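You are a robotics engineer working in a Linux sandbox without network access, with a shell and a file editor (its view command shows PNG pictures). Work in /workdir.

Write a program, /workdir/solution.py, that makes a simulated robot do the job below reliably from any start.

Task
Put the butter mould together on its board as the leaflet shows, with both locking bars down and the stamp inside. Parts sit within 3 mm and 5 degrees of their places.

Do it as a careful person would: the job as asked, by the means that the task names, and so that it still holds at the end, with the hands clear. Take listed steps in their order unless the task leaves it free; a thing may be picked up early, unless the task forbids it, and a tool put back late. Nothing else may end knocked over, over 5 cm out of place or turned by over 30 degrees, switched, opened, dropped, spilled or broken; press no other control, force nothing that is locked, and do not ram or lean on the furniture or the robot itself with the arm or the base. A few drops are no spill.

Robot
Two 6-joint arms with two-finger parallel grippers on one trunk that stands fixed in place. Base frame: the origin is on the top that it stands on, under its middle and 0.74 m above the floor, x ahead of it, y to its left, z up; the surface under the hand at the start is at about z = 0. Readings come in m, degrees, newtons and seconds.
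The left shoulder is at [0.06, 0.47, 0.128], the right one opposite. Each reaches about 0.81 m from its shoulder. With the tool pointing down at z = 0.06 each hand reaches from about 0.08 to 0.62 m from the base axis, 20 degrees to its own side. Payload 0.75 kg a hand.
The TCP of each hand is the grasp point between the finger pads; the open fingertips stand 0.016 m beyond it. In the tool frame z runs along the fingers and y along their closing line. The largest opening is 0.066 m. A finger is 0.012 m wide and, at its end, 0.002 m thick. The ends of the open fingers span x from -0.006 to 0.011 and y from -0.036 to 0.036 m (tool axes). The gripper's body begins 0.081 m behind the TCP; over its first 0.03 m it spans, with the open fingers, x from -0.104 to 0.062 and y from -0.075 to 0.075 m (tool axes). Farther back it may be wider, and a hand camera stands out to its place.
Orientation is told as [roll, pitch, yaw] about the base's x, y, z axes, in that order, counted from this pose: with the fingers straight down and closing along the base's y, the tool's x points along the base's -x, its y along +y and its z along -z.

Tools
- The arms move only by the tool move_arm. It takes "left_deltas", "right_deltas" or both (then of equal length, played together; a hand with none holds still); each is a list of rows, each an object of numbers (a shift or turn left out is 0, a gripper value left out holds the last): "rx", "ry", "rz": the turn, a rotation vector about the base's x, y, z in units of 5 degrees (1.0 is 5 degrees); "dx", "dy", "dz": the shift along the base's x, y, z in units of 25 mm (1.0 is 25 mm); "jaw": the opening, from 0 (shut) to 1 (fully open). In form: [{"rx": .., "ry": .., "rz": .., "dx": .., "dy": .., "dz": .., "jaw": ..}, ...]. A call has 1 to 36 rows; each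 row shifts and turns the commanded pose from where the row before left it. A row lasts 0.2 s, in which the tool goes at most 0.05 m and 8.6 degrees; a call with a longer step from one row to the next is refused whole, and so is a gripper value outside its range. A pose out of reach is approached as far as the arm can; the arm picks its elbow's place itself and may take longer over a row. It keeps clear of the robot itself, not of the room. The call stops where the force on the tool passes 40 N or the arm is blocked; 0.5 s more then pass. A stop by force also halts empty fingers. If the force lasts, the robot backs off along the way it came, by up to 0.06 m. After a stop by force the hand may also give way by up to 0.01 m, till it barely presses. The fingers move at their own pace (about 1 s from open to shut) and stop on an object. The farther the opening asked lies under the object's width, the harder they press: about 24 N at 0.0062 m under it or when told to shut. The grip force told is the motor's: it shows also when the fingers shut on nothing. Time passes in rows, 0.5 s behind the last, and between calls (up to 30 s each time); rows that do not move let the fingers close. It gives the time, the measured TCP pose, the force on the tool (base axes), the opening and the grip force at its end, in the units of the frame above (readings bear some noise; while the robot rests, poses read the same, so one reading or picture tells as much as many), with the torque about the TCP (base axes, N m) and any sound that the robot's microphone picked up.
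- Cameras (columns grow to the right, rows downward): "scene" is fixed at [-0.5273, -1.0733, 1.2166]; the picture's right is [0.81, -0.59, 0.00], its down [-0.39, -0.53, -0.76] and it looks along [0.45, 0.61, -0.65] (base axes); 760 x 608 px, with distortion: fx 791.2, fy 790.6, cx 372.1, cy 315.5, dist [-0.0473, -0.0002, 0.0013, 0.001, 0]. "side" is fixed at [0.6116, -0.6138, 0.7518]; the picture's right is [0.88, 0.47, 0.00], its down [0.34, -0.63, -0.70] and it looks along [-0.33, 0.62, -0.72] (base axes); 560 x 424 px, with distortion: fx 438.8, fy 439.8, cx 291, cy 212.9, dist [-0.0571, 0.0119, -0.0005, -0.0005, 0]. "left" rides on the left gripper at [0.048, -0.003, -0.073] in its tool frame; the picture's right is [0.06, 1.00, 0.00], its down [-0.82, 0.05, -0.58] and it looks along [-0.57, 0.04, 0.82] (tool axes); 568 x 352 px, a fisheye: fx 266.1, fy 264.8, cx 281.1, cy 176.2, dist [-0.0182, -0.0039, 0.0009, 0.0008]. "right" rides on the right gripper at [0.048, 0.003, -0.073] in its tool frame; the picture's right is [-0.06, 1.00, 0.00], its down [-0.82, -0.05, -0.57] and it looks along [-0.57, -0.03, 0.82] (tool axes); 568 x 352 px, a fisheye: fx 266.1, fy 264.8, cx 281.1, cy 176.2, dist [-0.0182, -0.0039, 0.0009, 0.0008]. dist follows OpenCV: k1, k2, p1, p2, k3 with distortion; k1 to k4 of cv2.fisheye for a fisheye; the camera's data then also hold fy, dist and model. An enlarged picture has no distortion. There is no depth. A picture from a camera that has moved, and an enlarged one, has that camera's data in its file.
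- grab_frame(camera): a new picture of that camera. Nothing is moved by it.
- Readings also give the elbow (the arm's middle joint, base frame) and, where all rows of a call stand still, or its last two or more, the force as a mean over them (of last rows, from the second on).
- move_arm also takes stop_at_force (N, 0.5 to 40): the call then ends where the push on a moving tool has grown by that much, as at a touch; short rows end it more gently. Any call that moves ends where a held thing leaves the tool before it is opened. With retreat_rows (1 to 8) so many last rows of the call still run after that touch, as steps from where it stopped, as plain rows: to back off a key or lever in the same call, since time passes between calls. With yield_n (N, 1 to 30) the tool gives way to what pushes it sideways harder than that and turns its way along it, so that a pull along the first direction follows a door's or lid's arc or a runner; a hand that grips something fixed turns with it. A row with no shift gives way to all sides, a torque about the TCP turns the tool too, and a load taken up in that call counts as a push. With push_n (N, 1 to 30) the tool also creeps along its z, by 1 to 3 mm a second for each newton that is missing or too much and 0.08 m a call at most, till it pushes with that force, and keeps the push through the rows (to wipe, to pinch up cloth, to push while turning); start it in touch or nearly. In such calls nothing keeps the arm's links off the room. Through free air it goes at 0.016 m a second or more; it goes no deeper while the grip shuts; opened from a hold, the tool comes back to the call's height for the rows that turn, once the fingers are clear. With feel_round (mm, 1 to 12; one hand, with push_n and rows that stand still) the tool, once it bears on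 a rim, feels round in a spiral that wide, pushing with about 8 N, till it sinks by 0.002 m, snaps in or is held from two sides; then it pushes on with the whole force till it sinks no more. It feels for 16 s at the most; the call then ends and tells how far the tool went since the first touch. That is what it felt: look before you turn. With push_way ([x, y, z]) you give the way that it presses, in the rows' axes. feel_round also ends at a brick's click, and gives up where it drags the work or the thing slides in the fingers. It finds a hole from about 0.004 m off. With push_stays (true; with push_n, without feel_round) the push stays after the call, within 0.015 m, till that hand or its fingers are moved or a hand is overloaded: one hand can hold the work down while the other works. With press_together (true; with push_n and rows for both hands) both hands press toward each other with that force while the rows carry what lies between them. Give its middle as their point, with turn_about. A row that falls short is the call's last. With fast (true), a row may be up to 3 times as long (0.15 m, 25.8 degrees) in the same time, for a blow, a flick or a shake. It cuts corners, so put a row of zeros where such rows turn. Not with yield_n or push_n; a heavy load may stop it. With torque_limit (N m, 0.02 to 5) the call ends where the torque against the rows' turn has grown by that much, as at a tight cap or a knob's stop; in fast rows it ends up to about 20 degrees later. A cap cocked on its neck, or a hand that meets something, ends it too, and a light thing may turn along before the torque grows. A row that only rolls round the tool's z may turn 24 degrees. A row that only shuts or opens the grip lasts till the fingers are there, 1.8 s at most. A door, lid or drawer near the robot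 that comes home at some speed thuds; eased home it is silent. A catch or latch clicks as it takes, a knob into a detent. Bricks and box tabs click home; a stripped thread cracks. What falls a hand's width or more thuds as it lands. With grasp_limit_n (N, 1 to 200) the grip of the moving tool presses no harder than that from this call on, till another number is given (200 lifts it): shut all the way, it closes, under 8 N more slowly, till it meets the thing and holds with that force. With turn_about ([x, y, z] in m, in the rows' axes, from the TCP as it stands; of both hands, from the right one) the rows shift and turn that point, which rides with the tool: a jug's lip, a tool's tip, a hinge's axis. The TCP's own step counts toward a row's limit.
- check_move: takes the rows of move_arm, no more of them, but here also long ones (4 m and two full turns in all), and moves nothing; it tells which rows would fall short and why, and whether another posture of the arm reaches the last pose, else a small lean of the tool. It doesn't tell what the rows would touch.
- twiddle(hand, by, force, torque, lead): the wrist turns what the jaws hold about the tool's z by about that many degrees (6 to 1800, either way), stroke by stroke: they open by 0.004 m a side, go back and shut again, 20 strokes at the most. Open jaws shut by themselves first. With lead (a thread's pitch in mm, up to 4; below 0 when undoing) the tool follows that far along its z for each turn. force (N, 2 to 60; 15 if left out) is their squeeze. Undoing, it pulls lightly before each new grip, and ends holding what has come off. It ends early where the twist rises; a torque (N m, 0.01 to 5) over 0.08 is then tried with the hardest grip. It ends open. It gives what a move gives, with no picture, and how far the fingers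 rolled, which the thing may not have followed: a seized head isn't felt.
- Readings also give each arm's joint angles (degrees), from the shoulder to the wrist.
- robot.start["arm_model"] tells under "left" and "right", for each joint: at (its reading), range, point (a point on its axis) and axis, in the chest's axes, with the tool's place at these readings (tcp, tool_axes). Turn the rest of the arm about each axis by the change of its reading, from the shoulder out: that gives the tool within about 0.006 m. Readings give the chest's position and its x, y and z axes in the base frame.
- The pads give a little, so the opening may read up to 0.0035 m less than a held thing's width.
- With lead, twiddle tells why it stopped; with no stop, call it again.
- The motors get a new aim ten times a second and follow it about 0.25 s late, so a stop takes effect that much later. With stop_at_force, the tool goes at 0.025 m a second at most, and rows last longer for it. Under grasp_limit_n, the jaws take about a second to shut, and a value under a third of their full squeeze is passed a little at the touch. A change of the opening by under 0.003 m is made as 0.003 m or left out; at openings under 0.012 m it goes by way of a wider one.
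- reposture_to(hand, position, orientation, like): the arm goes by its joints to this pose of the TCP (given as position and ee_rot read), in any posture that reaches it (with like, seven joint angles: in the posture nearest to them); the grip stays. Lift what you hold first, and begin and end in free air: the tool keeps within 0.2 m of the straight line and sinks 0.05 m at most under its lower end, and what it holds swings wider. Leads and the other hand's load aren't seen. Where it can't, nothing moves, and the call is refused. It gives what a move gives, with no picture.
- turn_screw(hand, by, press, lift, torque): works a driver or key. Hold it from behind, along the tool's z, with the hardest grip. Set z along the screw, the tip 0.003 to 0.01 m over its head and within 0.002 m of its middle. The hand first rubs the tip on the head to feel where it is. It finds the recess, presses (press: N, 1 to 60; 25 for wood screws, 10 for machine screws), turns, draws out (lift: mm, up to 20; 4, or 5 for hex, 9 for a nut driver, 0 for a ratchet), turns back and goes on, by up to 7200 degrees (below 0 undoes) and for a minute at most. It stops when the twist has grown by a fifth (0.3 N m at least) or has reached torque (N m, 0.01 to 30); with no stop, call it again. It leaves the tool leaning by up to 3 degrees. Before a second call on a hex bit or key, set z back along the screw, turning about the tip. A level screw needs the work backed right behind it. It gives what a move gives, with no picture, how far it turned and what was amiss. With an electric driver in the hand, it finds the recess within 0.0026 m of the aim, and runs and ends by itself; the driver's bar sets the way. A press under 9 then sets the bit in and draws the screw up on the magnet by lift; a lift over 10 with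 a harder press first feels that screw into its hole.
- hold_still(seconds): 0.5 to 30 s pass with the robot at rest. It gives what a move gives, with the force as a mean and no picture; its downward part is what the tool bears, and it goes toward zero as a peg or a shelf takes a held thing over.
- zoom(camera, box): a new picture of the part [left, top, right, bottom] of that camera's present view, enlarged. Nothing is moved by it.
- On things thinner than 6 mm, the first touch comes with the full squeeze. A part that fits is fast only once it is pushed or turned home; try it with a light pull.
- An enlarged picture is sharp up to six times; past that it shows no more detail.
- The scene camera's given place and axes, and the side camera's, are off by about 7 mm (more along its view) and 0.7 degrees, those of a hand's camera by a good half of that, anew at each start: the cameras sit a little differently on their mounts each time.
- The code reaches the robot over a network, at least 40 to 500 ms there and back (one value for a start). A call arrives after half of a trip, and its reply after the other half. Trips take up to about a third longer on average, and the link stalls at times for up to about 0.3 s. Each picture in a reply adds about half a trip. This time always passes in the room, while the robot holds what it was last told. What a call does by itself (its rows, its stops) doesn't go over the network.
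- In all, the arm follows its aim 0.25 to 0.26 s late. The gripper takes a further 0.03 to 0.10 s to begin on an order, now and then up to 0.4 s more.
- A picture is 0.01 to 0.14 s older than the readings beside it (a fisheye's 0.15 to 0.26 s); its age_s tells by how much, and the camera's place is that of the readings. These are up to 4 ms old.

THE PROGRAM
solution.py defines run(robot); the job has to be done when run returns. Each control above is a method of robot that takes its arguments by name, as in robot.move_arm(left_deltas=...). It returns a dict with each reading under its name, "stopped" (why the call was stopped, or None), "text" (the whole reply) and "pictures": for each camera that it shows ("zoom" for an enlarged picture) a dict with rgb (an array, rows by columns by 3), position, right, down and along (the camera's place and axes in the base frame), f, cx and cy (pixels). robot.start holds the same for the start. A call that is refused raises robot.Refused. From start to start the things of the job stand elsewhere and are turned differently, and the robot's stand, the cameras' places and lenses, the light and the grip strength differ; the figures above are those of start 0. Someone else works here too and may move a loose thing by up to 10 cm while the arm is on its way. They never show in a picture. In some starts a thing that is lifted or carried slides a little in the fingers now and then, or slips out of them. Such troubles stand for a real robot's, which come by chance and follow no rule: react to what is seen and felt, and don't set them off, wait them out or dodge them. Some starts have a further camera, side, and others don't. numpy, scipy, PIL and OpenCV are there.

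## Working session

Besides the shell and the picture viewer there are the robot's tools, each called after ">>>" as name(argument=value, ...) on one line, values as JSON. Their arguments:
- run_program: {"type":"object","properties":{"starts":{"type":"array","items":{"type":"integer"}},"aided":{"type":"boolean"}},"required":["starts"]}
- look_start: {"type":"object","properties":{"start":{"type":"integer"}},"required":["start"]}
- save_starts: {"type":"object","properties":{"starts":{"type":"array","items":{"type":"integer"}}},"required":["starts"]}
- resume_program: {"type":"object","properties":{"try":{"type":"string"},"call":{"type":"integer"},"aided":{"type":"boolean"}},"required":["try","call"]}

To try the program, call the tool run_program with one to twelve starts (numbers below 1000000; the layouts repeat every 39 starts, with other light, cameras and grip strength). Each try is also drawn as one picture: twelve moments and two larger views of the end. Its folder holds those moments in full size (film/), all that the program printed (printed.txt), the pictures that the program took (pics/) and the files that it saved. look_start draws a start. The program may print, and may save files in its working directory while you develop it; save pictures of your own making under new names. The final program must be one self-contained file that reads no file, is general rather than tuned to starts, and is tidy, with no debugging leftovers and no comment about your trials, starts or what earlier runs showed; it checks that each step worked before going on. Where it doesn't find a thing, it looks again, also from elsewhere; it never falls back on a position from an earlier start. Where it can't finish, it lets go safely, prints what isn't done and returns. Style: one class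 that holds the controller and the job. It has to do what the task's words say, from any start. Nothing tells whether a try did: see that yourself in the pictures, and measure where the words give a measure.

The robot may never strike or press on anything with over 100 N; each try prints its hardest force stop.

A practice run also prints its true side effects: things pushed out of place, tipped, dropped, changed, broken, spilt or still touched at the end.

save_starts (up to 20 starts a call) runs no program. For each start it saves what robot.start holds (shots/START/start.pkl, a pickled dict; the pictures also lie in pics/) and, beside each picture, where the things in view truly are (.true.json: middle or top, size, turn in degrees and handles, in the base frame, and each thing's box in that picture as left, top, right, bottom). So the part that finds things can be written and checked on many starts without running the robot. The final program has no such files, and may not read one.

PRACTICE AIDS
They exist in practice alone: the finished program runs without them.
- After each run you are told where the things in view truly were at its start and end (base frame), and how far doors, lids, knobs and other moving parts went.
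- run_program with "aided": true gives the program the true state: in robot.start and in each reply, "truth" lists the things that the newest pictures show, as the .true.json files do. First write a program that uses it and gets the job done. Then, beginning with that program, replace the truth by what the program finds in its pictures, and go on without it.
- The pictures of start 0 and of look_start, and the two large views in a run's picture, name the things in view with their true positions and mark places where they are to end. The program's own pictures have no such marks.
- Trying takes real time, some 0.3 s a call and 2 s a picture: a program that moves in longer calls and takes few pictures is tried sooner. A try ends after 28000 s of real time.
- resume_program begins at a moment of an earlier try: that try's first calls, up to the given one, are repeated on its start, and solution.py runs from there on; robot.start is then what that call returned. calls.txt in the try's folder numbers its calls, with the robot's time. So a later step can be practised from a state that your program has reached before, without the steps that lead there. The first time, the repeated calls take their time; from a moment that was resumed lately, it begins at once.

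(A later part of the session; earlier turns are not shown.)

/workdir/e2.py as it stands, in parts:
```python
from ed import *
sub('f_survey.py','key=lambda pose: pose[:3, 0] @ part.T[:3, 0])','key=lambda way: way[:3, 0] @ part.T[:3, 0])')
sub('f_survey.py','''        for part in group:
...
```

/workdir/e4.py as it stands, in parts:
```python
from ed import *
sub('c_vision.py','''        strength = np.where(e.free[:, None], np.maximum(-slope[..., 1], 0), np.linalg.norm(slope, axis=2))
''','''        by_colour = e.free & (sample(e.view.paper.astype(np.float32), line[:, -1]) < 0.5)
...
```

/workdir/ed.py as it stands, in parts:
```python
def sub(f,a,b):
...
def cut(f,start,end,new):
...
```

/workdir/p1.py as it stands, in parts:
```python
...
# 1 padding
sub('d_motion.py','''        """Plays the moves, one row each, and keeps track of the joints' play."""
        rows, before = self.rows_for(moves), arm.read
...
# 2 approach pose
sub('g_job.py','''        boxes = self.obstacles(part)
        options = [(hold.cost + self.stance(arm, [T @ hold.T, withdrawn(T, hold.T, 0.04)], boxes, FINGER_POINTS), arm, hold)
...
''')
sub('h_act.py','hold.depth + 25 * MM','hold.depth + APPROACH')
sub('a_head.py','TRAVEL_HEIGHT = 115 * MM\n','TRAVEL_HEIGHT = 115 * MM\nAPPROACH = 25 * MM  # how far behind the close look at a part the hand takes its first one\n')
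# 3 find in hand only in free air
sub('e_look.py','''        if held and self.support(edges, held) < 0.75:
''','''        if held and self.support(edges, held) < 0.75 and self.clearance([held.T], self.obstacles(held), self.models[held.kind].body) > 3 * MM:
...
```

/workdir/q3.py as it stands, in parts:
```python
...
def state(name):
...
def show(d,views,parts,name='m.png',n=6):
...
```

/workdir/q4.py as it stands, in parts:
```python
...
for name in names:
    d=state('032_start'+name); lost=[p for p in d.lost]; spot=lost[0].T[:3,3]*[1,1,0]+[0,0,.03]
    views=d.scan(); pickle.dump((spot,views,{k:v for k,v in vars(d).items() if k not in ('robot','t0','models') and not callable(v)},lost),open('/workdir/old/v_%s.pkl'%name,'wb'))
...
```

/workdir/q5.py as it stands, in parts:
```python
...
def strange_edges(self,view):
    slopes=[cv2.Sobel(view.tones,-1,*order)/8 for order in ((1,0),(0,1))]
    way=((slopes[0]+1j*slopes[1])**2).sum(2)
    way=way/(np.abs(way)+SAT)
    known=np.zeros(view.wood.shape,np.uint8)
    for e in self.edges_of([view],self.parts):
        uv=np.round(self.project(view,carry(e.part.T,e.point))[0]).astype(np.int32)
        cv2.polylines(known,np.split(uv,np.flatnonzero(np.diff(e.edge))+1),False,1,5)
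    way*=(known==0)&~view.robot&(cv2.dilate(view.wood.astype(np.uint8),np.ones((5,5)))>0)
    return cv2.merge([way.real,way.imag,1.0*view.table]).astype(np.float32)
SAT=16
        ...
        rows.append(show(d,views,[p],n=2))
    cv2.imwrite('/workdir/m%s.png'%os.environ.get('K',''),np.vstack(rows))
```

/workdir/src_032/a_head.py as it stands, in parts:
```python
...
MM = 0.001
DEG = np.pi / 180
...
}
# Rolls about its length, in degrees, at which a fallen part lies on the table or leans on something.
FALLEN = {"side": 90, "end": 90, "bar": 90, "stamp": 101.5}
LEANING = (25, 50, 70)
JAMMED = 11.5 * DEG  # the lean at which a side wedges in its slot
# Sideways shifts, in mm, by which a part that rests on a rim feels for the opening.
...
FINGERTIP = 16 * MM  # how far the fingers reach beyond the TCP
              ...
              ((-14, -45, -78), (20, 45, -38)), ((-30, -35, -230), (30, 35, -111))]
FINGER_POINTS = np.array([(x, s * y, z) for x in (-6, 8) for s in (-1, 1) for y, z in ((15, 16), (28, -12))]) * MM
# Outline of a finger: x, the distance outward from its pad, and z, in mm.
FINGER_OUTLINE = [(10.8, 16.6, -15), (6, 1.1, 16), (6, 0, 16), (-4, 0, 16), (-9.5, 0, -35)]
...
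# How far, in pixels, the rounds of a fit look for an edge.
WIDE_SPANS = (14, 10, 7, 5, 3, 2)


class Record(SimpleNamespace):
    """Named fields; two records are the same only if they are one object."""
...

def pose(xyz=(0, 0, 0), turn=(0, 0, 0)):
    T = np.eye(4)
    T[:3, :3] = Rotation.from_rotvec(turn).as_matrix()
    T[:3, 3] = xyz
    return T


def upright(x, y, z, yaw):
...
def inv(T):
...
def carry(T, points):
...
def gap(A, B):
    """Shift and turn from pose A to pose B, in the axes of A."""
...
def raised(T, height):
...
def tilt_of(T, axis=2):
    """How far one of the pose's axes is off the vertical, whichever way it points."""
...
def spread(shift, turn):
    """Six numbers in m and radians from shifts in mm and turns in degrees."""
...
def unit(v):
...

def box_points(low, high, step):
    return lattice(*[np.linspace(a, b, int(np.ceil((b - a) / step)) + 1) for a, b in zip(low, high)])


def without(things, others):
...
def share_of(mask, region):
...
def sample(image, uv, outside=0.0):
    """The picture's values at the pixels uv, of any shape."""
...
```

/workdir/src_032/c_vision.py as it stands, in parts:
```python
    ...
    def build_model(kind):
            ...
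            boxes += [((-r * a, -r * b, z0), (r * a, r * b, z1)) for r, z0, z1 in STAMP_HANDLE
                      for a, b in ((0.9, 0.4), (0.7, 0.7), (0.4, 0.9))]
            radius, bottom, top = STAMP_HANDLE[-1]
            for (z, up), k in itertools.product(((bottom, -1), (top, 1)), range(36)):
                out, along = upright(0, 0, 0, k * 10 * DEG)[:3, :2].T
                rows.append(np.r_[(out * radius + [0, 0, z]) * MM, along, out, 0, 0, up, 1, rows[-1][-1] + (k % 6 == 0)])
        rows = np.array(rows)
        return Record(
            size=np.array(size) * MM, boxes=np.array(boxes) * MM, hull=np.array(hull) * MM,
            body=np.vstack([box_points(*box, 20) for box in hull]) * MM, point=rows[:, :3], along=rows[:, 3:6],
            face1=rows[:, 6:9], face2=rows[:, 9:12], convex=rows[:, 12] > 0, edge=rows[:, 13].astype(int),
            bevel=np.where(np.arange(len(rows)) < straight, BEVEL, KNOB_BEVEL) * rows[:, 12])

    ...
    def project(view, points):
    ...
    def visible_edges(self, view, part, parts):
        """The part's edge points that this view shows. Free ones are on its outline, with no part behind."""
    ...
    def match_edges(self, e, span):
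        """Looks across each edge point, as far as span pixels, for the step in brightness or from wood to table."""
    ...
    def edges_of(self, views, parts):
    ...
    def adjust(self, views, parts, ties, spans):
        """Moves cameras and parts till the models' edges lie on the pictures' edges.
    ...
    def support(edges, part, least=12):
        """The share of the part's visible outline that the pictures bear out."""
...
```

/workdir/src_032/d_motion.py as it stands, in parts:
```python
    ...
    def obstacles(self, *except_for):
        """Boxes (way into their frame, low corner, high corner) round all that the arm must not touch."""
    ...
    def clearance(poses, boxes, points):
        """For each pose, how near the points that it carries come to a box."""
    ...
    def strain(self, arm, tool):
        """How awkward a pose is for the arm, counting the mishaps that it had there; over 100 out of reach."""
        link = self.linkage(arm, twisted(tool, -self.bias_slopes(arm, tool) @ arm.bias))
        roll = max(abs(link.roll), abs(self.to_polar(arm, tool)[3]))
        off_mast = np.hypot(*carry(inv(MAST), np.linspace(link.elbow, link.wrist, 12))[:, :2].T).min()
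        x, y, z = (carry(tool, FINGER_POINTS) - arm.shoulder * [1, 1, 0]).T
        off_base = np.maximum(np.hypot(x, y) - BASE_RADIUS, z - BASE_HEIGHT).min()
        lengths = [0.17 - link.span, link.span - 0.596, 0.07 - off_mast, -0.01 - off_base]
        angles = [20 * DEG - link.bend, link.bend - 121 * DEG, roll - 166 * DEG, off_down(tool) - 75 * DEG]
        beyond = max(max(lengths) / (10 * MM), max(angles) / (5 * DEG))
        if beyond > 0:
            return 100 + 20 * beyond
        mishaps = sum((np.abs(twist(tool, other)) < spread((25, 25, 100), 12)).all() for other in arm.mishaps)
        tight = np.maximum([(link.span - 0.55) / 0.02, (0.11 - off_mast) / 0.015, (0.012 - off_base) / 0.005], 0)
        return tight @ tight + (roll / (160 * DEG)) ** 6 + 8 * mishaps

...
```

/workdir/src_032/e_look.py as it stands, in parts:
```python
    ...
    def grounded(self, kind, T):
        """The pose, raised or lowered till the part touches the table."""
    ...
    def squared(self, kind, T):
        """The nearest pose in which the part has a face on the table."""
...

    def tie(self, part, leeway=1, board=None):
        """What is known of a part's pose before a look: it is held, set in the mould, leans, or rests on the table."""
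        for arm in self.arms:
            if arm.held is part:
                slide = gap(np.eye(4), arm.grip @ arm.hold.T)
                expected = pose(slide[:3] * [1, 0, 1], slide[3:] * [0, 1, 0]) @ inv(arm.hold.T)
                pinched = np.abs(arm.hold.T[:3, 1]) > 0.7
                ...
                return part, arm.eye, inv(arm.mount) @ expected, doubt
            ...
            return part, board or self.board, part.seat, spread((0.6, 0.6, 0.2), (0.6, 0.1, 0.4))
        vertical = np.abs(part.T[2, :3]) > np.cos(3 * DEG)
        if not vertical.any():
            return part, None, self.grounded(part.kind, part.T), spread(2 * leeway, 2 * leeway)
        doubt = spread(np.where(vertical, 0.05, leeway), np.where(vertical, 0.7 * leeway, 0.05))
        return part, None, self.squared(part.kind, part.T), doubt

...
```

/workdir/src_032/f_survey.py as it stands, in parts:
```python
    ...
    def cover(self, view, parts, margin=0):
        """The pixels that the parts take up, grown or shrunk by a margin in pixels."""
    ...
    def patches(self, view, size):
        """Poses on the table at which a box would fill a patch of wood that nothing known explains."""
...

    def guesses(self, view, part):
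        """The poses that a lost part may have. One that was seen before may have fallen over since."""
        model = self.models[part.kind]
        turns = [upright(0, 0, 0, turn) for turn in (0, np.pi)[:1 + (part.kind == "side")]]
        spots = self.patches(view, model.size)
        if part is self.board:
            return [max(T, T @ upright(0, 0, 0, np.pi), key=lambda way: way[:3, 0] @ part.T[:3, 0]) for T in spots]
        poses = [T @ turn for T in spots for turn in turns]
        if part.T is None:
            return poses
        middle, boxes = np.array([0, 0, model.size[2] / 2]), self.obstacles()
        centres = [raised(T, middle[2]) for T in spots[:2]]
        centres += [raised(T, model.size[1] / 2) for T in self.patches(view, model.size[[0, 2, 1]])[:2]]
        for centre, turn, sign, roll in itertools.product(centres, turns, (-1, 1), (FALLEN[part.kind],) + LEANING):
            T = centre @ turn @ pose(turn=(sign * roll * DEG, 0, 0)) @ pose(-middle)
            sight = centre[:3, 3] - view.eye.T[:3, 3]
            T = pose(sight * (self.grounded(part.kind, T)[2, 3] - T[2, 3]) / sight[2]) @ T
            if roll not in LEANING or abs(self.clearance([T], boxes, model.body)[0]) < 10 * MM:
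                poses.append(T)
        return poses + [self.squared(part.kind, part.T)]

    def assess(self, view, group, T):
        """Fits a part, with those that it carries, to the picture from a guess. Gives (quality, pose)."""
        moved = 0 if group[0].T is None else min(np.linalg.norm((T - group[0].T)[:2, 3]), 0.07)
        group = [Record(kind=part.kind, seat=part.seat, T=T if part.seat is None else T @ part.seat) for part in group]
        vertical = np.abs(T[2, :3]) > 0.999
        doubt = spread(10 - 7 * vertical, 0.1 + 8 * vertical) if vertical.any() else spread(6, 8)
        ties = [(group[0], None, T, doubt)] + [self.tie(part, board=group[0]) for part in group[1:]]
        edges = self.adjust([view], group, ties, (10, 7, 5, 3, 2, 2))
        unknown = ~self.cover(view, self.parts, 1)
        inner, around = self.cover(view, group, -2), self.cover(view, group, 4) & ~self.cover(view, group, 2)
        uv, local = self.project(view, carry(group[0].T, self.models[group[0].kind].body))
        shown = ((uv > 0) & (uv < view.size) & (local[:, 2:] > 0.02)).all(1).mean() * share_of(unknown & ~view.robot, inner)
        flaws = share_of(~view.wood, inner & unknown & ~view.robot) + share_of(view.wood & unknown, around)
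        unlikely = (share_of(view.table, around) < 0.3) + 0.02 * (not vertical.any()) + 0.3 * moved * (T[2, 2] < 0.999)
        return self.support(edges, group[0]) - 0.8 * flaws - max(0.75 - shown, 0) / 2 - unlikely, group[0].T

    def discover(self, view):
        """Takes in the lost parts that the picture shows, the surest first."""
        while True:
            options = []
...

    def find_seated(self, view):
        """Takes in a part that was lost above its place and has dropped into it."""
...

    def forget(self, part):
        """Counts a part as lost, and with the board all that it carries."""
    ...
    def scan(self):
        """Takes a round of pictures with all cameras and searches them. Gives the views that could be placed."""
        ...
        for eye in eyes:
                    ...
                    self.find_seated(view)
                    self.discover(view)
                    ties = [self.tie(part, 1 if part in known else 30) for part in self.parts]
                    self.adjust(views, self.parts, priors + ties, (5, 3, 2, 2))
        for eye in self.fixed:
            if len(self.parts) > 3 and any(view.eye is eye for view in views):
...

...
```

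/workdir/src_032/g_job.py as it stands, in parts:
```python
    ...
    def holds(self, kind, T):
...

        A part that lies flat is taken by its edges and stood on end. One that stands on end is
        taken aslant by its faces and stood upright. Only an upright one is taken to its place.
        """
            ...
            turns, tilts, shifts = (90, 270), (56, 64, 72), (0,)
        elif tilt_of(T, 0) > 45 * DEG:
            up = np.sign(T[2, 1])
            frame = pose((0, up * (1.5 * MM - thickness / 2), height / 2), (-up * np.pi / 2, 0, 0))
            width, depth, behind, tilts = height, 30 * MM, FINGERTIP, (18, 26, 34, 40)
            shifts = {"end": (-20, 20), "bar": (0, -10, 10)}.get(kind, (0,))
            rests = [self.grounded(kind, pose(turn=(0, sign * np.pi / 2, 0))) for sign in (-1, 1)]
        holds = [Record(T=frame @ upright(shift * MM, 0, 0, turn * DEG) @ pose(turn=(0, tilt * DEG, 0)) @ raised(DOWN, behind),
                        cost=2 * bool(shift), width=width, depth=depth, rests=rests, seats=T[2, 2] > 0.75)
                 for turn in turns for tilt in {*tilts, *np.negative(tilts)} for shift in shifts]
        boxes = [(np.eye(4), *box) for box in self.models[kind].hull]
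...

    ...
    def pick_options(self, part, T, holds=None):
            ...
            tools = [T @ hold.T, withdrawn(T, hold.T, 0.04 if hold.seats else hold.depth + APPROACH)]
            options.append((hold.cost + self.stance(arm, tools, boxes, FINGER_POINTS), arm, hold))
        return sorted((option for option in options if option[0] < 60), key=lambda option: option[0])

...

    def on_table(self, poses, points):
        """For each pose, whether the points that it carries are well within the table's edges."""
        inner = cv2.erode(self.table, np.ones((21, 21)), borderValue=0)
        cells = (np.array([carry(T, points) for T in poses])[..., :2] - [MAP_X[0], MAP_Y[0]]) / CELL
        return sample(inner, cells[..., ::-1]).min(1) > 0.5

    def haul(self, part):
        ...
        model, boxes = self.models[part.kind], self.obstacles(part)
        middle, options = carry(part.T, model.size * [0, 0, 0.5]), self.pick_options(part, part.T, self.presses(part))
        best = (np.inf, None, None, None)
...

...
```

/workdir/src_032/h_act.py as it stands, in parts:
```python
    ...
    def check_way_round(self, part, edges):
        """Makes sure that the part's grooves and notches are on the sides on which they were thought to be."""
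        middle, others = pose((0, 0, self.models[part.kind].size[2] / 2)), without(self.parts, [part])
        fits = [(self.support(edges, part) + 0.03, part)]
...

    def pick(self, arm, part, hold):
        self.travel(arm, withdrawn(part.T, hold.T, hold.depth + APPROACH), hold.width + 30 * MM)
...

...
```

View /workdir/m.png

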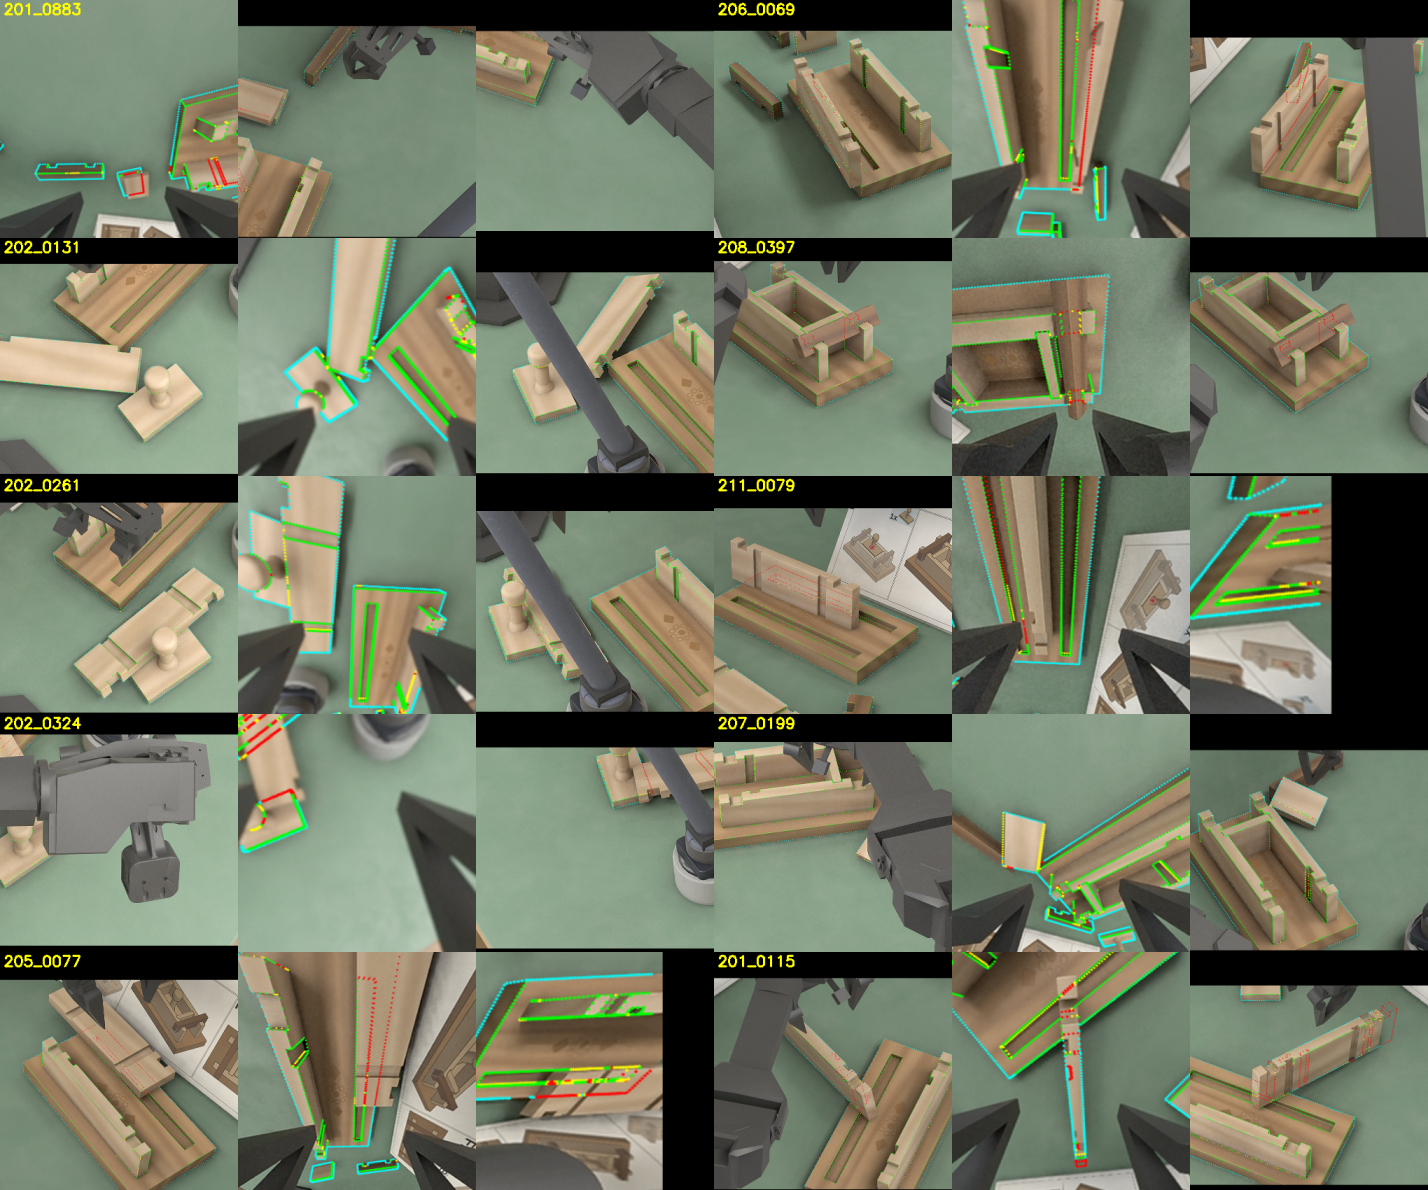

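```bash
cd /workdir && sed -i 's/cv2.merge(\[way.real,way.imag,1.0\*view.table\])/np.dstack([way.real,way.imag,view.table])/' q5.py && cat > r5.sh <<'E'
export OMP_NUM_THREADS=1 OPENBLAS_NUM_THREADS=1
K=1 python3 q5.py 201_0883 202_0131 202_0261 202_0324 205_0077 > a.txt & K=2 python3 q5.py 206_0069 208_0397 211_0079 207_0199 201_0115 > b.txt; wait; cat a.txt b.txt; python3 -c "
import cv2,numpy as np
cv2.imwrite('m.png',cv2.resize(np.hstack([cv2.imread('m1.png'),cv2.imread('m2.png')]),None,fx=.7,fy=.7,interpolation=3))"
E
bash r5.sh
```

```text
201_0883 4.0s [1.07 0.94 0.81 0.79 0.78 0.77] [0.93 0.17 0.   1.   0.   0.  ] [175.  37.   6.] [-0.78  0.41 -0.46] drop [ 217. -153.]
202_0131 4.0s [1.31 1.31 1.31 1.31 1.3  1.3 ] [0.98 0.98 0.98 0.98 0.98 0.98] [123. 286.   7.] [ 0.   -0.92  0.39] drop [ 80. 210.]
202_0261 4.0s [1.   1.   1.   0.99 0.99 0.99] [0.89 0.89 0.96 0.96 0.89 0.96] [ 67. 194.  11.] [-0.03  0.98  0.21] drop [ 99. 194.]
202_0324 4.1s [0.43 0.4  0.39 0.38 0.38 0.38] [0.39 0.25 0.26 0.27 0.37 0.63] [ 76. 120.  45.] [-0.03 -0.97 -0.24] drop [-104.  126.]
205_0077 4.2s [0.88 0.88 0.88 0.88 0.88 0.88] [0.95 0.95 0.95 0.95 0.95 0.95] [396.  63.  30.] [-0.    1.    0.01] drop [393.   5.]
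206_0069 3.9s [1.1  1.09 1.09 1.09 1.09 1.09] [0.91 0.91 0.91 0.91 0.91 0.91] [356.  73.  22.] [-0. -0.  1.] drop [340.  53.]
208_0397 4.2s [1.04 1.04 1.04 1.04 1.04 1.04] [0.87 0.87 0.87 0.87 0.87 0.87] [189.  43.  62.] [0.   0.59 0.81] drop [201.  45.]
211_0079 4.1s [1.28 1.27 1.13 1.13 1.04 1.04] [0.89 0.89 0.97 0.97 0.86 0.86] [443. 182.  22.] [ 0. -0.  1.] drop [478. 140.]
207_0199 4.2s [1.25 1.25 1.25 1.15 1.13 1.12] [0.83 0.83 0.83 0.76 0.83 0.93] [ 302. -146.   27.] [-0.33  0.92 -0.2 ] drop [246. -71.]
201_0115 3.9s [1.39 1.38 1.38 1.37 1.37 1.37] [0.9  0.9  0.98 0.98 0.9  0.98] [311.  63.  14.] [0.13 0.07 0.99] drop [297.  64.]
```

View /workdir/m.png

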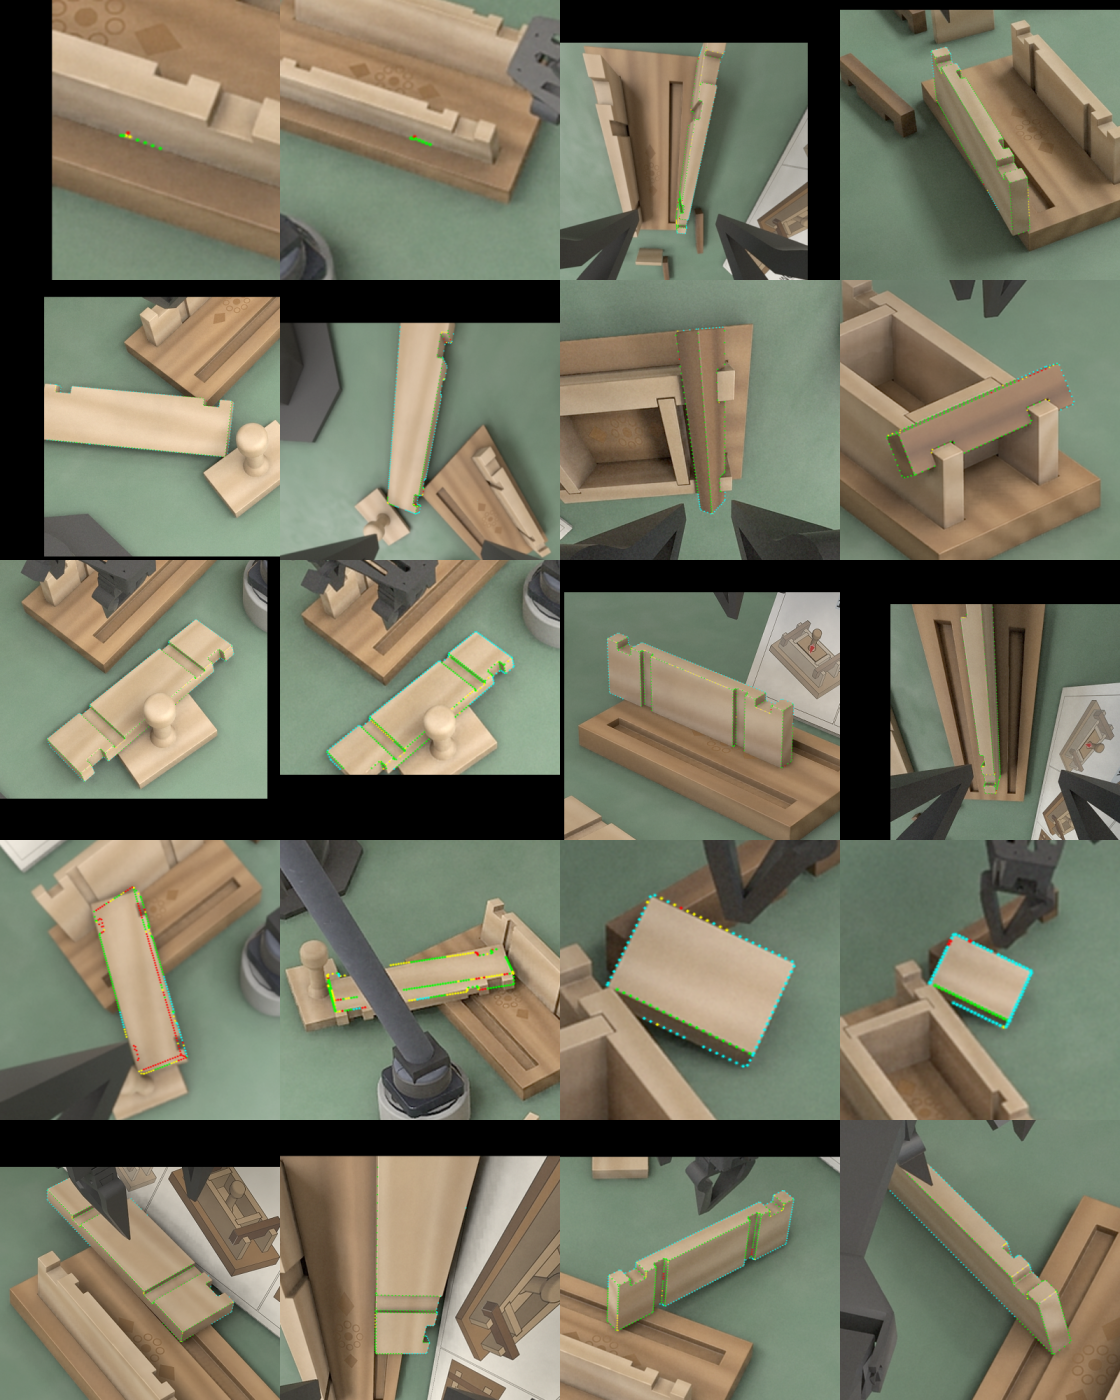

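```bash
cd /workdir && python3 - <<'E'
from ed import *
sub('a_head.py','''# Rolls about its length, in degrees, at which a fallen part lies on the table or leans on something.
FALLEN = {"side": 90, "end": 90, "bar": 90, "stamp": 101.5}
LEANING = (25, 50, 70)
''','''# The roll about its length, in degrees, at which a fallen part lies on the table.
FALLEN = {"side": 90, "end": 90, "bar": 90, "stamp": 101.5}
''')
sub('a_head.py','''WIDE_SPANS = (14, 10, 7, 5, 3, 2)
''','''WIDE_SPANS = (14, 10, 7, 5, 3, 2)
# The rounds of a search for a part in any pose: the blur in mm, and how many poses go on.
HUNT = ((10, 750), (7, 300), (5, 100), (3, 40), (2, 15), (1.2, 6))
''')
sub('a_head.py','''def pose(xyz=(0, 0, 0), turn=(0, 0, 0)):
    T = np.eye(4)
    T[:3, :3] = Rotation.from_rotvec(turn).as_matrix()
    T[:3, 3] = xyz
    return T
''','''def pose(xyz=(0, 0, 0), turn=(0, 0, 0)):
    """The pose with this shift and rotation vector; for many turns, as many poses."""
    T = np.tile(np.eye(4), np.shape(turn)[:-1] + (1, 1))
    T[..., :3, :3] = Rotation.from_rotvec(turn).as_matrix()
    T[..., :3, 3] = xyz
    return T
''')
sub('a_head.py','''def box_points(''','''def finger_points(width=16 * MM):
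    """Points on the outside of the fingers as they come down round a thing of this width."""
    return np.array([(x, s * (y + width / MM / 2), z) for x in (-6, 8) for s in (-1, 1) for y, z in ((7, 16), (20, -12))]) * MM


def box_points(''')
cut('a_head.py','FINGER_POINTS = ','# Outline of a finger','')
sub('d_motion.py','FINGER_POINTS','finger_points()')
sub('g_job.py','boxes, FINGER_POINTS)','boxes, finger_points(hold.width))')
sub('c_vision.py','''            size=np.array(size) * MM, boxes''','''            size=np.array(size) * MM, middle=(low + high) / 2 * MM, boxes''')
sub('g_job.py','carry(part.T, model.size * [0, 0, 0.5])','carry(part.T, model.middle)')

sub('e_look.py','''    def tie(self, part''','''    def plain(self, kind, T):
        """Whether the pose has a face of the part on the table, so that it neither leans nor lies on something."""
        return (np.abs(gap(T, self.squared(kind, T))) < spread(5, 3)).all()

    def flips(self, part):
        """The part's pose, and the three others in which it takes up the same room."""
        middle = pose(self.models[part.kind].middle)
        return [part.T @ middle @ pose(turn=turn) @ inv(middle) for turn in np.pi * np.eye(4)[:, 1:]]

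    def tie(self, part''')
cut('e_look.py','        vertical = np.abs(part.T[2, :3]) > np.cos(3 * DEG)','        doubt = spread(np.where(vertical','''        if not self.plain(part.kind, part.T):
            lowered = self.grounded(part.kind, part.T)
            return part, None, lowered if part.T[2, 3] - lowered[2, 3] < 4 * MM else part.T, spread(2 * leeway, 2 * leeway)
        vertical = np.abs(part.T[2, :3]) > 0.9
''')
sub('e_look.py','it is held, set in the mould, leans, or rests on the table.','it is held, set in the mould, plain on the table, or none of these.')

cut('f_survey.py','    def guesses(self','    def find_seated','''    def guesses(self, view, part):
        """Poses on the table that a lost part may have. One that was seen before may have fallen over since."""
        model = self.models[part.kind]
        turns = [upright(0, 0, 0, turn) for turn in (0, np.pi)[:1 + (part.kind == "side")]]
        spots = self.patches(view, model.size)
        if part is self.board:
            return [max(T, T @ upright(0, 0, 0, np.pi), key=lambda way: way[:3, 0] @ part.T[:3, 0]) for T in spots]
        poses = [T @ turn for T in spots for turn in turns]
        if part.T is None:
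            return poses
        centres = [raised(T, model.size[2] / 2) for T in spots[:2]]
        centres += [raised(T, model.size[1] / 2) for T in self.patches(view, model.size[[0, 2, 1]])[:2]]
        for centre, turn, sign in itertools.product(centres, turns, (-1, 1)):
            T = centre @ turn @ pose(turn=(sign * FALLEN[part.kind] * DEG, 0, 0)) @ pose(-model.middle)
            sight = centre[:3, 3] - view.eye.T[:3, 3]
            poses.append(pose(sight * (self.grounded(part.kind, T)[2, 3] - T[2, 3]) / sight[2]) @ T)
        return poses + [self.squared(part.kind, part.T)]

    def strange_edges(self, view):
        """A picture of the edges on wood that no known part explains, as doubled directions, and of the table."""
        slopes = [cv2.Sobel(view.tones, -1, *order) / 8 for order in ((1, 0), (0, 1))]
        way = ((slopes[0] + 1j * slopes[1]) ** 2).sum(2)
        wanted = cv2.dilate(np.uint8(view.wood), np.ones((5, 5))) * ~view.robot
        for e in self.edges_of([view], self.parts):
            uv = np.round(self.project(view, carry(e.part.T, e.point))[0]).astype(np.int32)
            cv2.polylines(wanted, np.split(uv, np.flatnonzero(np.diff(e.edge)) + 1), False, 0, 5)
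        way *= wanted / (np.abs(way) + 16)
        return np.dstack([way.real, way.imag, view.table]).astype(np.float32)

    def likeness(self, poses, marks, views, images):
        """For each pose of a part's middle, how well the marks on its edges and inside it suit the strange edges."""
        total = -10.0 * (self.clearance(poses, self.obstacles(), np.zeros((1, 3))) < 2 * MM)
        for view, image in zip(views, images):
            local = inv(view.eye.T) @ poses
            turn, shift = local[:, :3, :3].transpose(0, 2, 1), local[:, None, :3, 3]
            edge, inside = marks.point @ turn + shift, marks.inside @ turn + shift
            on, within = (sample(image, p[..., :2] / np.maximum(p[..., 2:], 1e-3) * view.f + view.centre) for p in (edge, inside))
            sight = shift @ local[:, :3, :3] + marks.point
            seen = np.minimum((sight * marks.face1).sum(2), (sight * marks.face2).sum(2)) < 0
            normal = unit(np.cross(edge, marks.along @ turn)[..., :2]) @ [1, 1j]
            total += (seen * np.minimum((normal ** 2 * (on[..., :2] @ [1, -1j])).real, 1)).mean(1) - within[..., 2].mean(1)
        return total

    def hunt(self, views, kind, seeds, count=8000):
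        """Poses of any kind near the seeds at which a part explains strange edges, bred from a random swarm."""
        model, random = self.models[kind], self.random
        chosen = random.choice(np.flatnonzero(model.convex), 50, replace=False)
        marks = Record(point=model.point[chosen] - model.middle, along=model.along[chosen], face1=model.face1[chosen],
                       face2=model.face2[chosen], inside=random.uniform(-0.4, 0.4, (15, 3)) * model.size)
        poses = random.choice(seeds, count) @ pose(model.middle, Rotation.create_group("O").as_rotvec()[random.integers(0, 24, count)])
        poses[:, :3, :3] = Rotation.from_rotvec(random.normal(0, (12, 12, 30), (count, 3)) * DEG).as_matrix() @ poses[:, :3, :3]
        poses[:, :2, 3] += random.normal(size=(count, 2)) * random.uniform(0.01, 0.08, (count, 1))
        poses[:, 2, 3] = random.uniform(0.01, 0.1, count)
        sharp, lever = [self.strange_edges(view) for view in views], np.hypot(model.size[[1, 0, 0]], model.size[[2, 2, 1]]) / 2
        for blur, count in HUNT:
            widths = [np.clip(blur * MM * view.f / np.linalg.norm((poses[0] - view.eye.T)[:3, 3]), 1, 25) for view in views]
            images = [cv2.GaussianBlur(image, (0, 0), w) * np.float32([0.7 * w, 0.7 * w, 1]) for image, w in zip(sharp, widths)]
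            poses = poses[np.argsort(-self.likeness(poses, marks, views, images))[:count]]
            for _ in range(10):
                steps = random.normal(0, 1.5 * blur * MM, (count, 1200 // count + 1, 6))
                steps *= random.random(steps.shape) < 0.5
                steps[:, 0] = 0
                brood = poses[:, None] @ pose(steps[..., :3].reshape(-1, 3), steps[..., 3:].reshape(-1, 3) / lever).reshape(count, -1, 4, 4)
                poses = brood[np.arange(count), self.likeness(brood.reshape(-1, 4, 4), marks, views, images).reshape(count, -1).argmax(1)]
        return list(poses @ pose(-model.middle))

    def assess(self, views, group, T):
        """Fits a part, with those that it carries, to the pictures from a guess. Gives the pose with its quality."""
        model, last = self.models[group[0].kind], group[0].T
        group = [Record(kind=part.kind, seat=part.seat, T=T if part.seat is None else T @ part.seat) for part in group]
        edges = self.adjust(views, group, [self.tie(part, 10, group[0]) for part in group], (10, 7, 5, 3, 2, 2))
        pixels, T = [], group[0].T
        for view in views:
            known, ring = self.cover(view, self.parts, 1), self.cover(view, group, 4) & ~self.cover(view, group, 2)
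            inner = self.cover(view, group, -2) & ~known & ~view.robot
            pixels.append(np.array([inner, ring, view.wood & ~known, view.table | known])[:, inner | ring])
        inner, ring, wood, ground = np.hstack(pixels)
        flaws = 0.8 * (share_of(~wood, inner) + share_of(wood, ring)) + (share_of(ground, ring) < 0.3)
        flaws += self.clearance([T], self.obstacles(), model.middle[None])[0] < 2 * MM
        if T[2, 2] < 0.999:
            flaws += 0.02 * (T[2, 2] < -0.7) + 0.3 * min(np.linalg.norm((T - last)[:2, 3]), 0.07)
        return Record(T=T, quality=self.support(edges, group[0], np.sort(model.size)[1:].sum() * 0.4 / MM) - flaws)

    def search(self, views, group):
        """The best fit for a lost part. With several pictures, also poses off the table and near misses are tried."""
        def best_of(poses, pictures=views):
            fits = [self.assess(pictures, group, T) for T in poses]
            return max(fits, key=lambda fit: fit.quality, default=Record(T=None, quality=-9))

        part, fits = group[0], [best_of(self.guesses(view, group[0]), [view]) for view in views]
        if len(views) == 1:
            return fits[0]
        seeds = [fit.T for fit in fits if fit.quality > 0.3]
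        if part.T is not None and part is not self.board:
            if best_of(seeds).quality < 0.93:
                seeds += self.hunt(views, part.kind, seeds + [part.T] * max(len(seeds), 1))
            part = Record(kind=part.kind, T=best_of(seeds + [part.T]).T)
            seeds = [T @ pose((shift * MM, 0, 0)) for T in self.flips(part) for shift in (0, -20, 20)]
        return best_of(seeds)

    def discover(self, views, least):
        """Takes in the lost parts that the pictures show, the surest first."""
        while True:
            groups = [[part] + [other for other in self.lost if part is self.board and other.seat is not None]
                      for part in {part.kind: part for part in self.lost if part.seat is None}.values()]
            fits = [(self.search(views, group), group) for group in groups]
            fit, group = max(fits, key=lambda option: option[0].quality, default=(None, None))
            if not fit or fit.quality < least:
                return
            for part in group:
                part.T = fit.T if part.seat is None else fit.T @ part.seat
            self.parts, self.lost = self.parts + group, without(self.lost, group)

''')
sub('f_survey.py','self.discover(view)\n','self.discover([view], 0.84)\n')
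sub('f_survey.py','''                    self.adjust(views, self.parts, priors + ties, (5, 3, 2, 2))
''','''                    edges = self.adjust(views, self.parts, priors + ties, (5, 3, 2, 2))
        for part in without(self.parts, [self.board] + [arm.held for arm in self.arms]):
            if part.seat is None and self.support(edges, part, 1) < 0.85 and any(e.part is part for e in edges):
                self.forget(part)
        self.discover(views, 0.7)
''')

sub('g_job.py','''        A part that lies flat is taken by its edges and stood on end. One that stands on end is
        taken aslant by its faces and stood upright. Only an upright one is taken to its place.''','''        A part that lies flat or upside down is stood on end. One that stands on end is taken aslant
        by its faces and stood upright. Only one that stands upright on the table is taken to its place.''')
cut('g_job.py','        elif tilt_of(T, 0) > 45','        holds = [Record(T=frame','''        elif tilt_of(T, 0) > 45 * DEG:
            rests = [self.grounded(kind, pose(turn=(0, sign * np.pi / 2, 0))) for sign in (-1, 1)]
            frame, up = pose((0, 0, height), (np.pi, 0, 0)) @ frame, np.sign(T[2, 1])
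            if T[2, 2] > -0.75:
                frame = pose((0, up * (1.5 * MM - thickness / 2), height / 2), (-up * np.pi / 2, 0, 0))
                width, depth, behind, tilts = height, 30 * MM, FINGERTIP, (18, 26, 34, 40)
                shifts = {"end": (-20, 20), "bar": (0, -10, 10)}.get(kind, (0,))
        seats = T[2, 2] > 0.75 and self.plain(kind, T)
''')
sub('g_job.py','seats=T[2, 2] > 0.75)','seats=seats)')
cut('h_act.py','        middle, others = pose((0, 0, self.models','    def pick(','''        fits, others = [], without(self.parts, [part])
        for T in self.flips(part):
            turned = Record(kind=part.kind, T=T)
            seen = [self.visible_edges(e.view, turned, others + [turned]) for e in edges if e.part is part]
            fits.append(self.support([self.match_edges(e, 2.5) for e in seen if len(e.point)], turned) - 0.05 * (T[2, 2] < -0.7))
        if max(fits) > fits[0] + 0.03:
            part.T = self.flips(part)[np.argmax(fits)]
            raise LookupError(f"the {part.kind} is the other way round")

''')
E
python3 build.py lib && cat > q6.py <<'E'
from q3 import *
rows=[]
for name in sys.argv[1:]:
    d=state('032_start'+name); lost=list(d.lost); t=time.time(); log=[]; forget=d.forget; hunt=d.hunt; search=d.search
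    d.forget=lambda p:(log.append('F:'+p.kind),lost.append(p),forget(p)); d.hunt=lambda *a:(log.append('hunt'),hunt(*a))[1]
    def sr(v,g):
        r=search(v,g)
        if len(v)>1: log.append('%s%.2f'%(g[0].kind,r.quality))
        return r
    d.search=sr
    views=d.scan(); e=[d.match_edges(e,2.5) for e in d.edges_of(views,d.parts)]; lost=list(dict.fromkeys(lost))
    rest=[d.support(e,p) for p in without(d.parts,lost) if p.seat is None]
    print(name,'%.0fs'%(time.time()-t),*log,'|',*['%s %.2f %s %s'%(p.kind,d.support(e,p),np.round(p.T[:3,3]*1000).astype(int),np.round(p.T[2,:3],2)) if len(lost)<4 else '%.2f'%d.support(e,p) for p in lost if p in d.parts],'LOST' if d.lost else '',*[p.kind for p in d.lost],'| others %.2f'%min(rest+[1]),flush=True)
    if os.environ.get('K'): rows.append(show(d,views,[p for p in lost if p in d.parts][:1],n=2))
if rows: cv2.imwrite('/workdir/m%s.png'%os.environ.get('K',''),np.vstack(rows))
E
sed 's/q5.py/q6.py/g' r5.sh > r6.sh; bash r6.sh
```

```text
201_0883 34s F:end hunt end0.55 | LOST end end | others 0.92
202_0131 62s hunt side0.95 | side 0.98 [123 286   7] [-0.   -0.92  0.39]  | others 0.97
202_0261 77s F:stamp hunt side0.67 hunt stamp0.34 | LOST side stamp | others 0.96
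202_0324 110s F:stamp hunt side0.08 hunt stamp0.72 hunt side0.68 | stamp 0.80 [-12 219   0] [-0. -0.  1.] LOST side | others 0.83
205_0077 57s hunt side0.88 | side 0.95 [396  63  30] [-0.    1.    0.01]  | others 0.89
206_0069 197s F:stamp F:bar hunt side0.84 hunt stamp0.91 hunt bar0.72 hunt side0.84 hunt bar0.72 bar0.99 | side 0.91 [356  73  22] [-0. -0.  1.] stamp 0.97 [ 90 287   0] [-0.  0.  1.] bar 0.99 [413 -79   0] [ 0. -0.  1.]  | others 0.98
208_0397 38s hunt bar0.87 | bar 0.87 [189  43  62] [0.   0.59 0.81]  | others 0.99
211_0079 117s F:bar hunt side0.95 hunt bar0.75 hunt bar0.75 | side 0.97 [443 182  22] [ 0. -0.  1.] bar 0.76 [275 -24   8] [-0.  1.  0.]  | others 0.96
207_0199 78s F:bar hunt end0.64 hunt bar0.85 hunt end0.63 | bar 0.94 [ 318 -616   28] [-0.  0. -1.] LOST end | others 0.97
201_0115 67s hunt side0.96 | side 0.98 [311  63  14] [0.13 0.07 0.99]  | others 0.96
```

```bash
cd /workdir && python3 - <<'E'
from ed import *
cut('f_survey.py','        for part in without(self.parts, [self.board] + [arm.held','        self.discover(views, 0.7)','''        for part in without(self.parts, known + [self.board]):
            if part.seat is None and self.support(edges, part) < 0.9:
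                self.forget(part)
''')
sub('f_survey.py','''        flaws += self.clearance([T], self.obstacles(), model.middle[None])[0] < 2 * MM
''','''        flaws += self.clearance([T], self.obstacles(), model.middle[None])[0] < 2 * MM or not self.on_table([T], model.middle[None], 0)[0]
''')
cut('g_job.py','    def on_table','        cells = (np','''    def on_table(self, poses, points, margin=10):
        """For each pose, whether the points that it carries are within the table's edges, by a margin of cells."""
        inner = cv2.erode(self.table, np.ones((2 * margin + 1,) * 2), borderValue=0)
''')
E
python3 build.py lib; export OMP_NUM_THREADS=1 OPENBLAS_NUM_THREADS=1; python3 -m cProfile -o /tmp/prof q6.py 205_0077 & K= python3 q6.py 201_0883 202_0261; wait; python3 -c "
import pstats;pstats.Stats('/tmp/prof').sort_stats('cumtime').print_stats(28)" | cut -c1-130 | tail -30
```

```text
201_0883 31s hunt end0.73 | end 0.81 [ 414 -611    0] [ 0. -0.  1.]  | others 0.59
205_0077 60s hunt side0.05 | LOST side | others 0.82
202_0261 60s hunt side0.93 | side 0.96 [ 67 195  11] [-0.03  0.98  0.21]  | others 0.93
    380/1    0.004    0.000   60.400   60.400 {built-in method builtins.exec}
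        1    0.001    0.001   60.400   60.400 q6.py:1(<module>)
        1    0.001    0.001   59.441   59.441 /workdir/lib.py:1586(scan)
        1    0.006    0.006   58.925   58.925 /workdir/lib.py:1029(scan)
       13    0.000    0.000   50.680    3.898 /workdir/lib.py:983(discover)
       13    0.000    0.000   50.680    3.898 q6.py:6(sr)
       13    0.001    0.000   50.680    3.898 /workdir/lib.py:966(search)
       24    0.004    0.000   27.419    1.142 /workdir/lib.py:883(guesses)
       48    0.099    0.002   27.394    0.571 /workdir/lib.py:877(patches)
       48    0.297    0.006   25.982    0.541 /workdir/lib.py:861(rectangles)
     2496   22.780    0.009   22.780    0.009 {filter2D}
      141    0.407    0.003   16.683    0.118 /workdir/lib.py:386(adjust)
        1    0.004    0.004   12.767   12.767 q6.py:5(<lambda>)
        1    0.209    0.209   12.763   12.763 /workdir/lib.py:926(hunt)
       66    3.388    0.051   11.656    0.177 /workdir/lib.py:912(likeness)
       27    0.003    0.000   10.492    0.389 /workdir/lib.py:968(best_of)
      125    0.221    0.002   10.488    0.084 /workdir/lib.py:949(assess)
   228196    9.734    0.000    9.734    0.000 {method 'reduce' of 'numpy.ufunc' objects}
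      570    0.024    0.000    9.724    0.017 /workdir/lib.py:381(edges_of)
     3454    0.663    0.000    9.696    0.003 /workdir/lib.py:333(visible_edges)
     3454    1.967    0.001    7.527    0.002 /workdir/lib.py:318(ray_hits)
     4513    1.041    0.000    3.386    0.001 /workdir/lib.py:360(match_edges)
    62032    0.038    0.000    2.973    0.000 {method 'max' of 'numpy.ndarray' objects}
    10950    0.683    0.000    2.835    0.000 /workdir/lib.py:413(edge_term)
     2376    1.380    0.001    2.656    0.001 /workdir/lib.py:919(<genexpr>)
    64615    0.037    0.000    2.457    0.000 {method 'min' of 'numpy.ndarray' objects}
```

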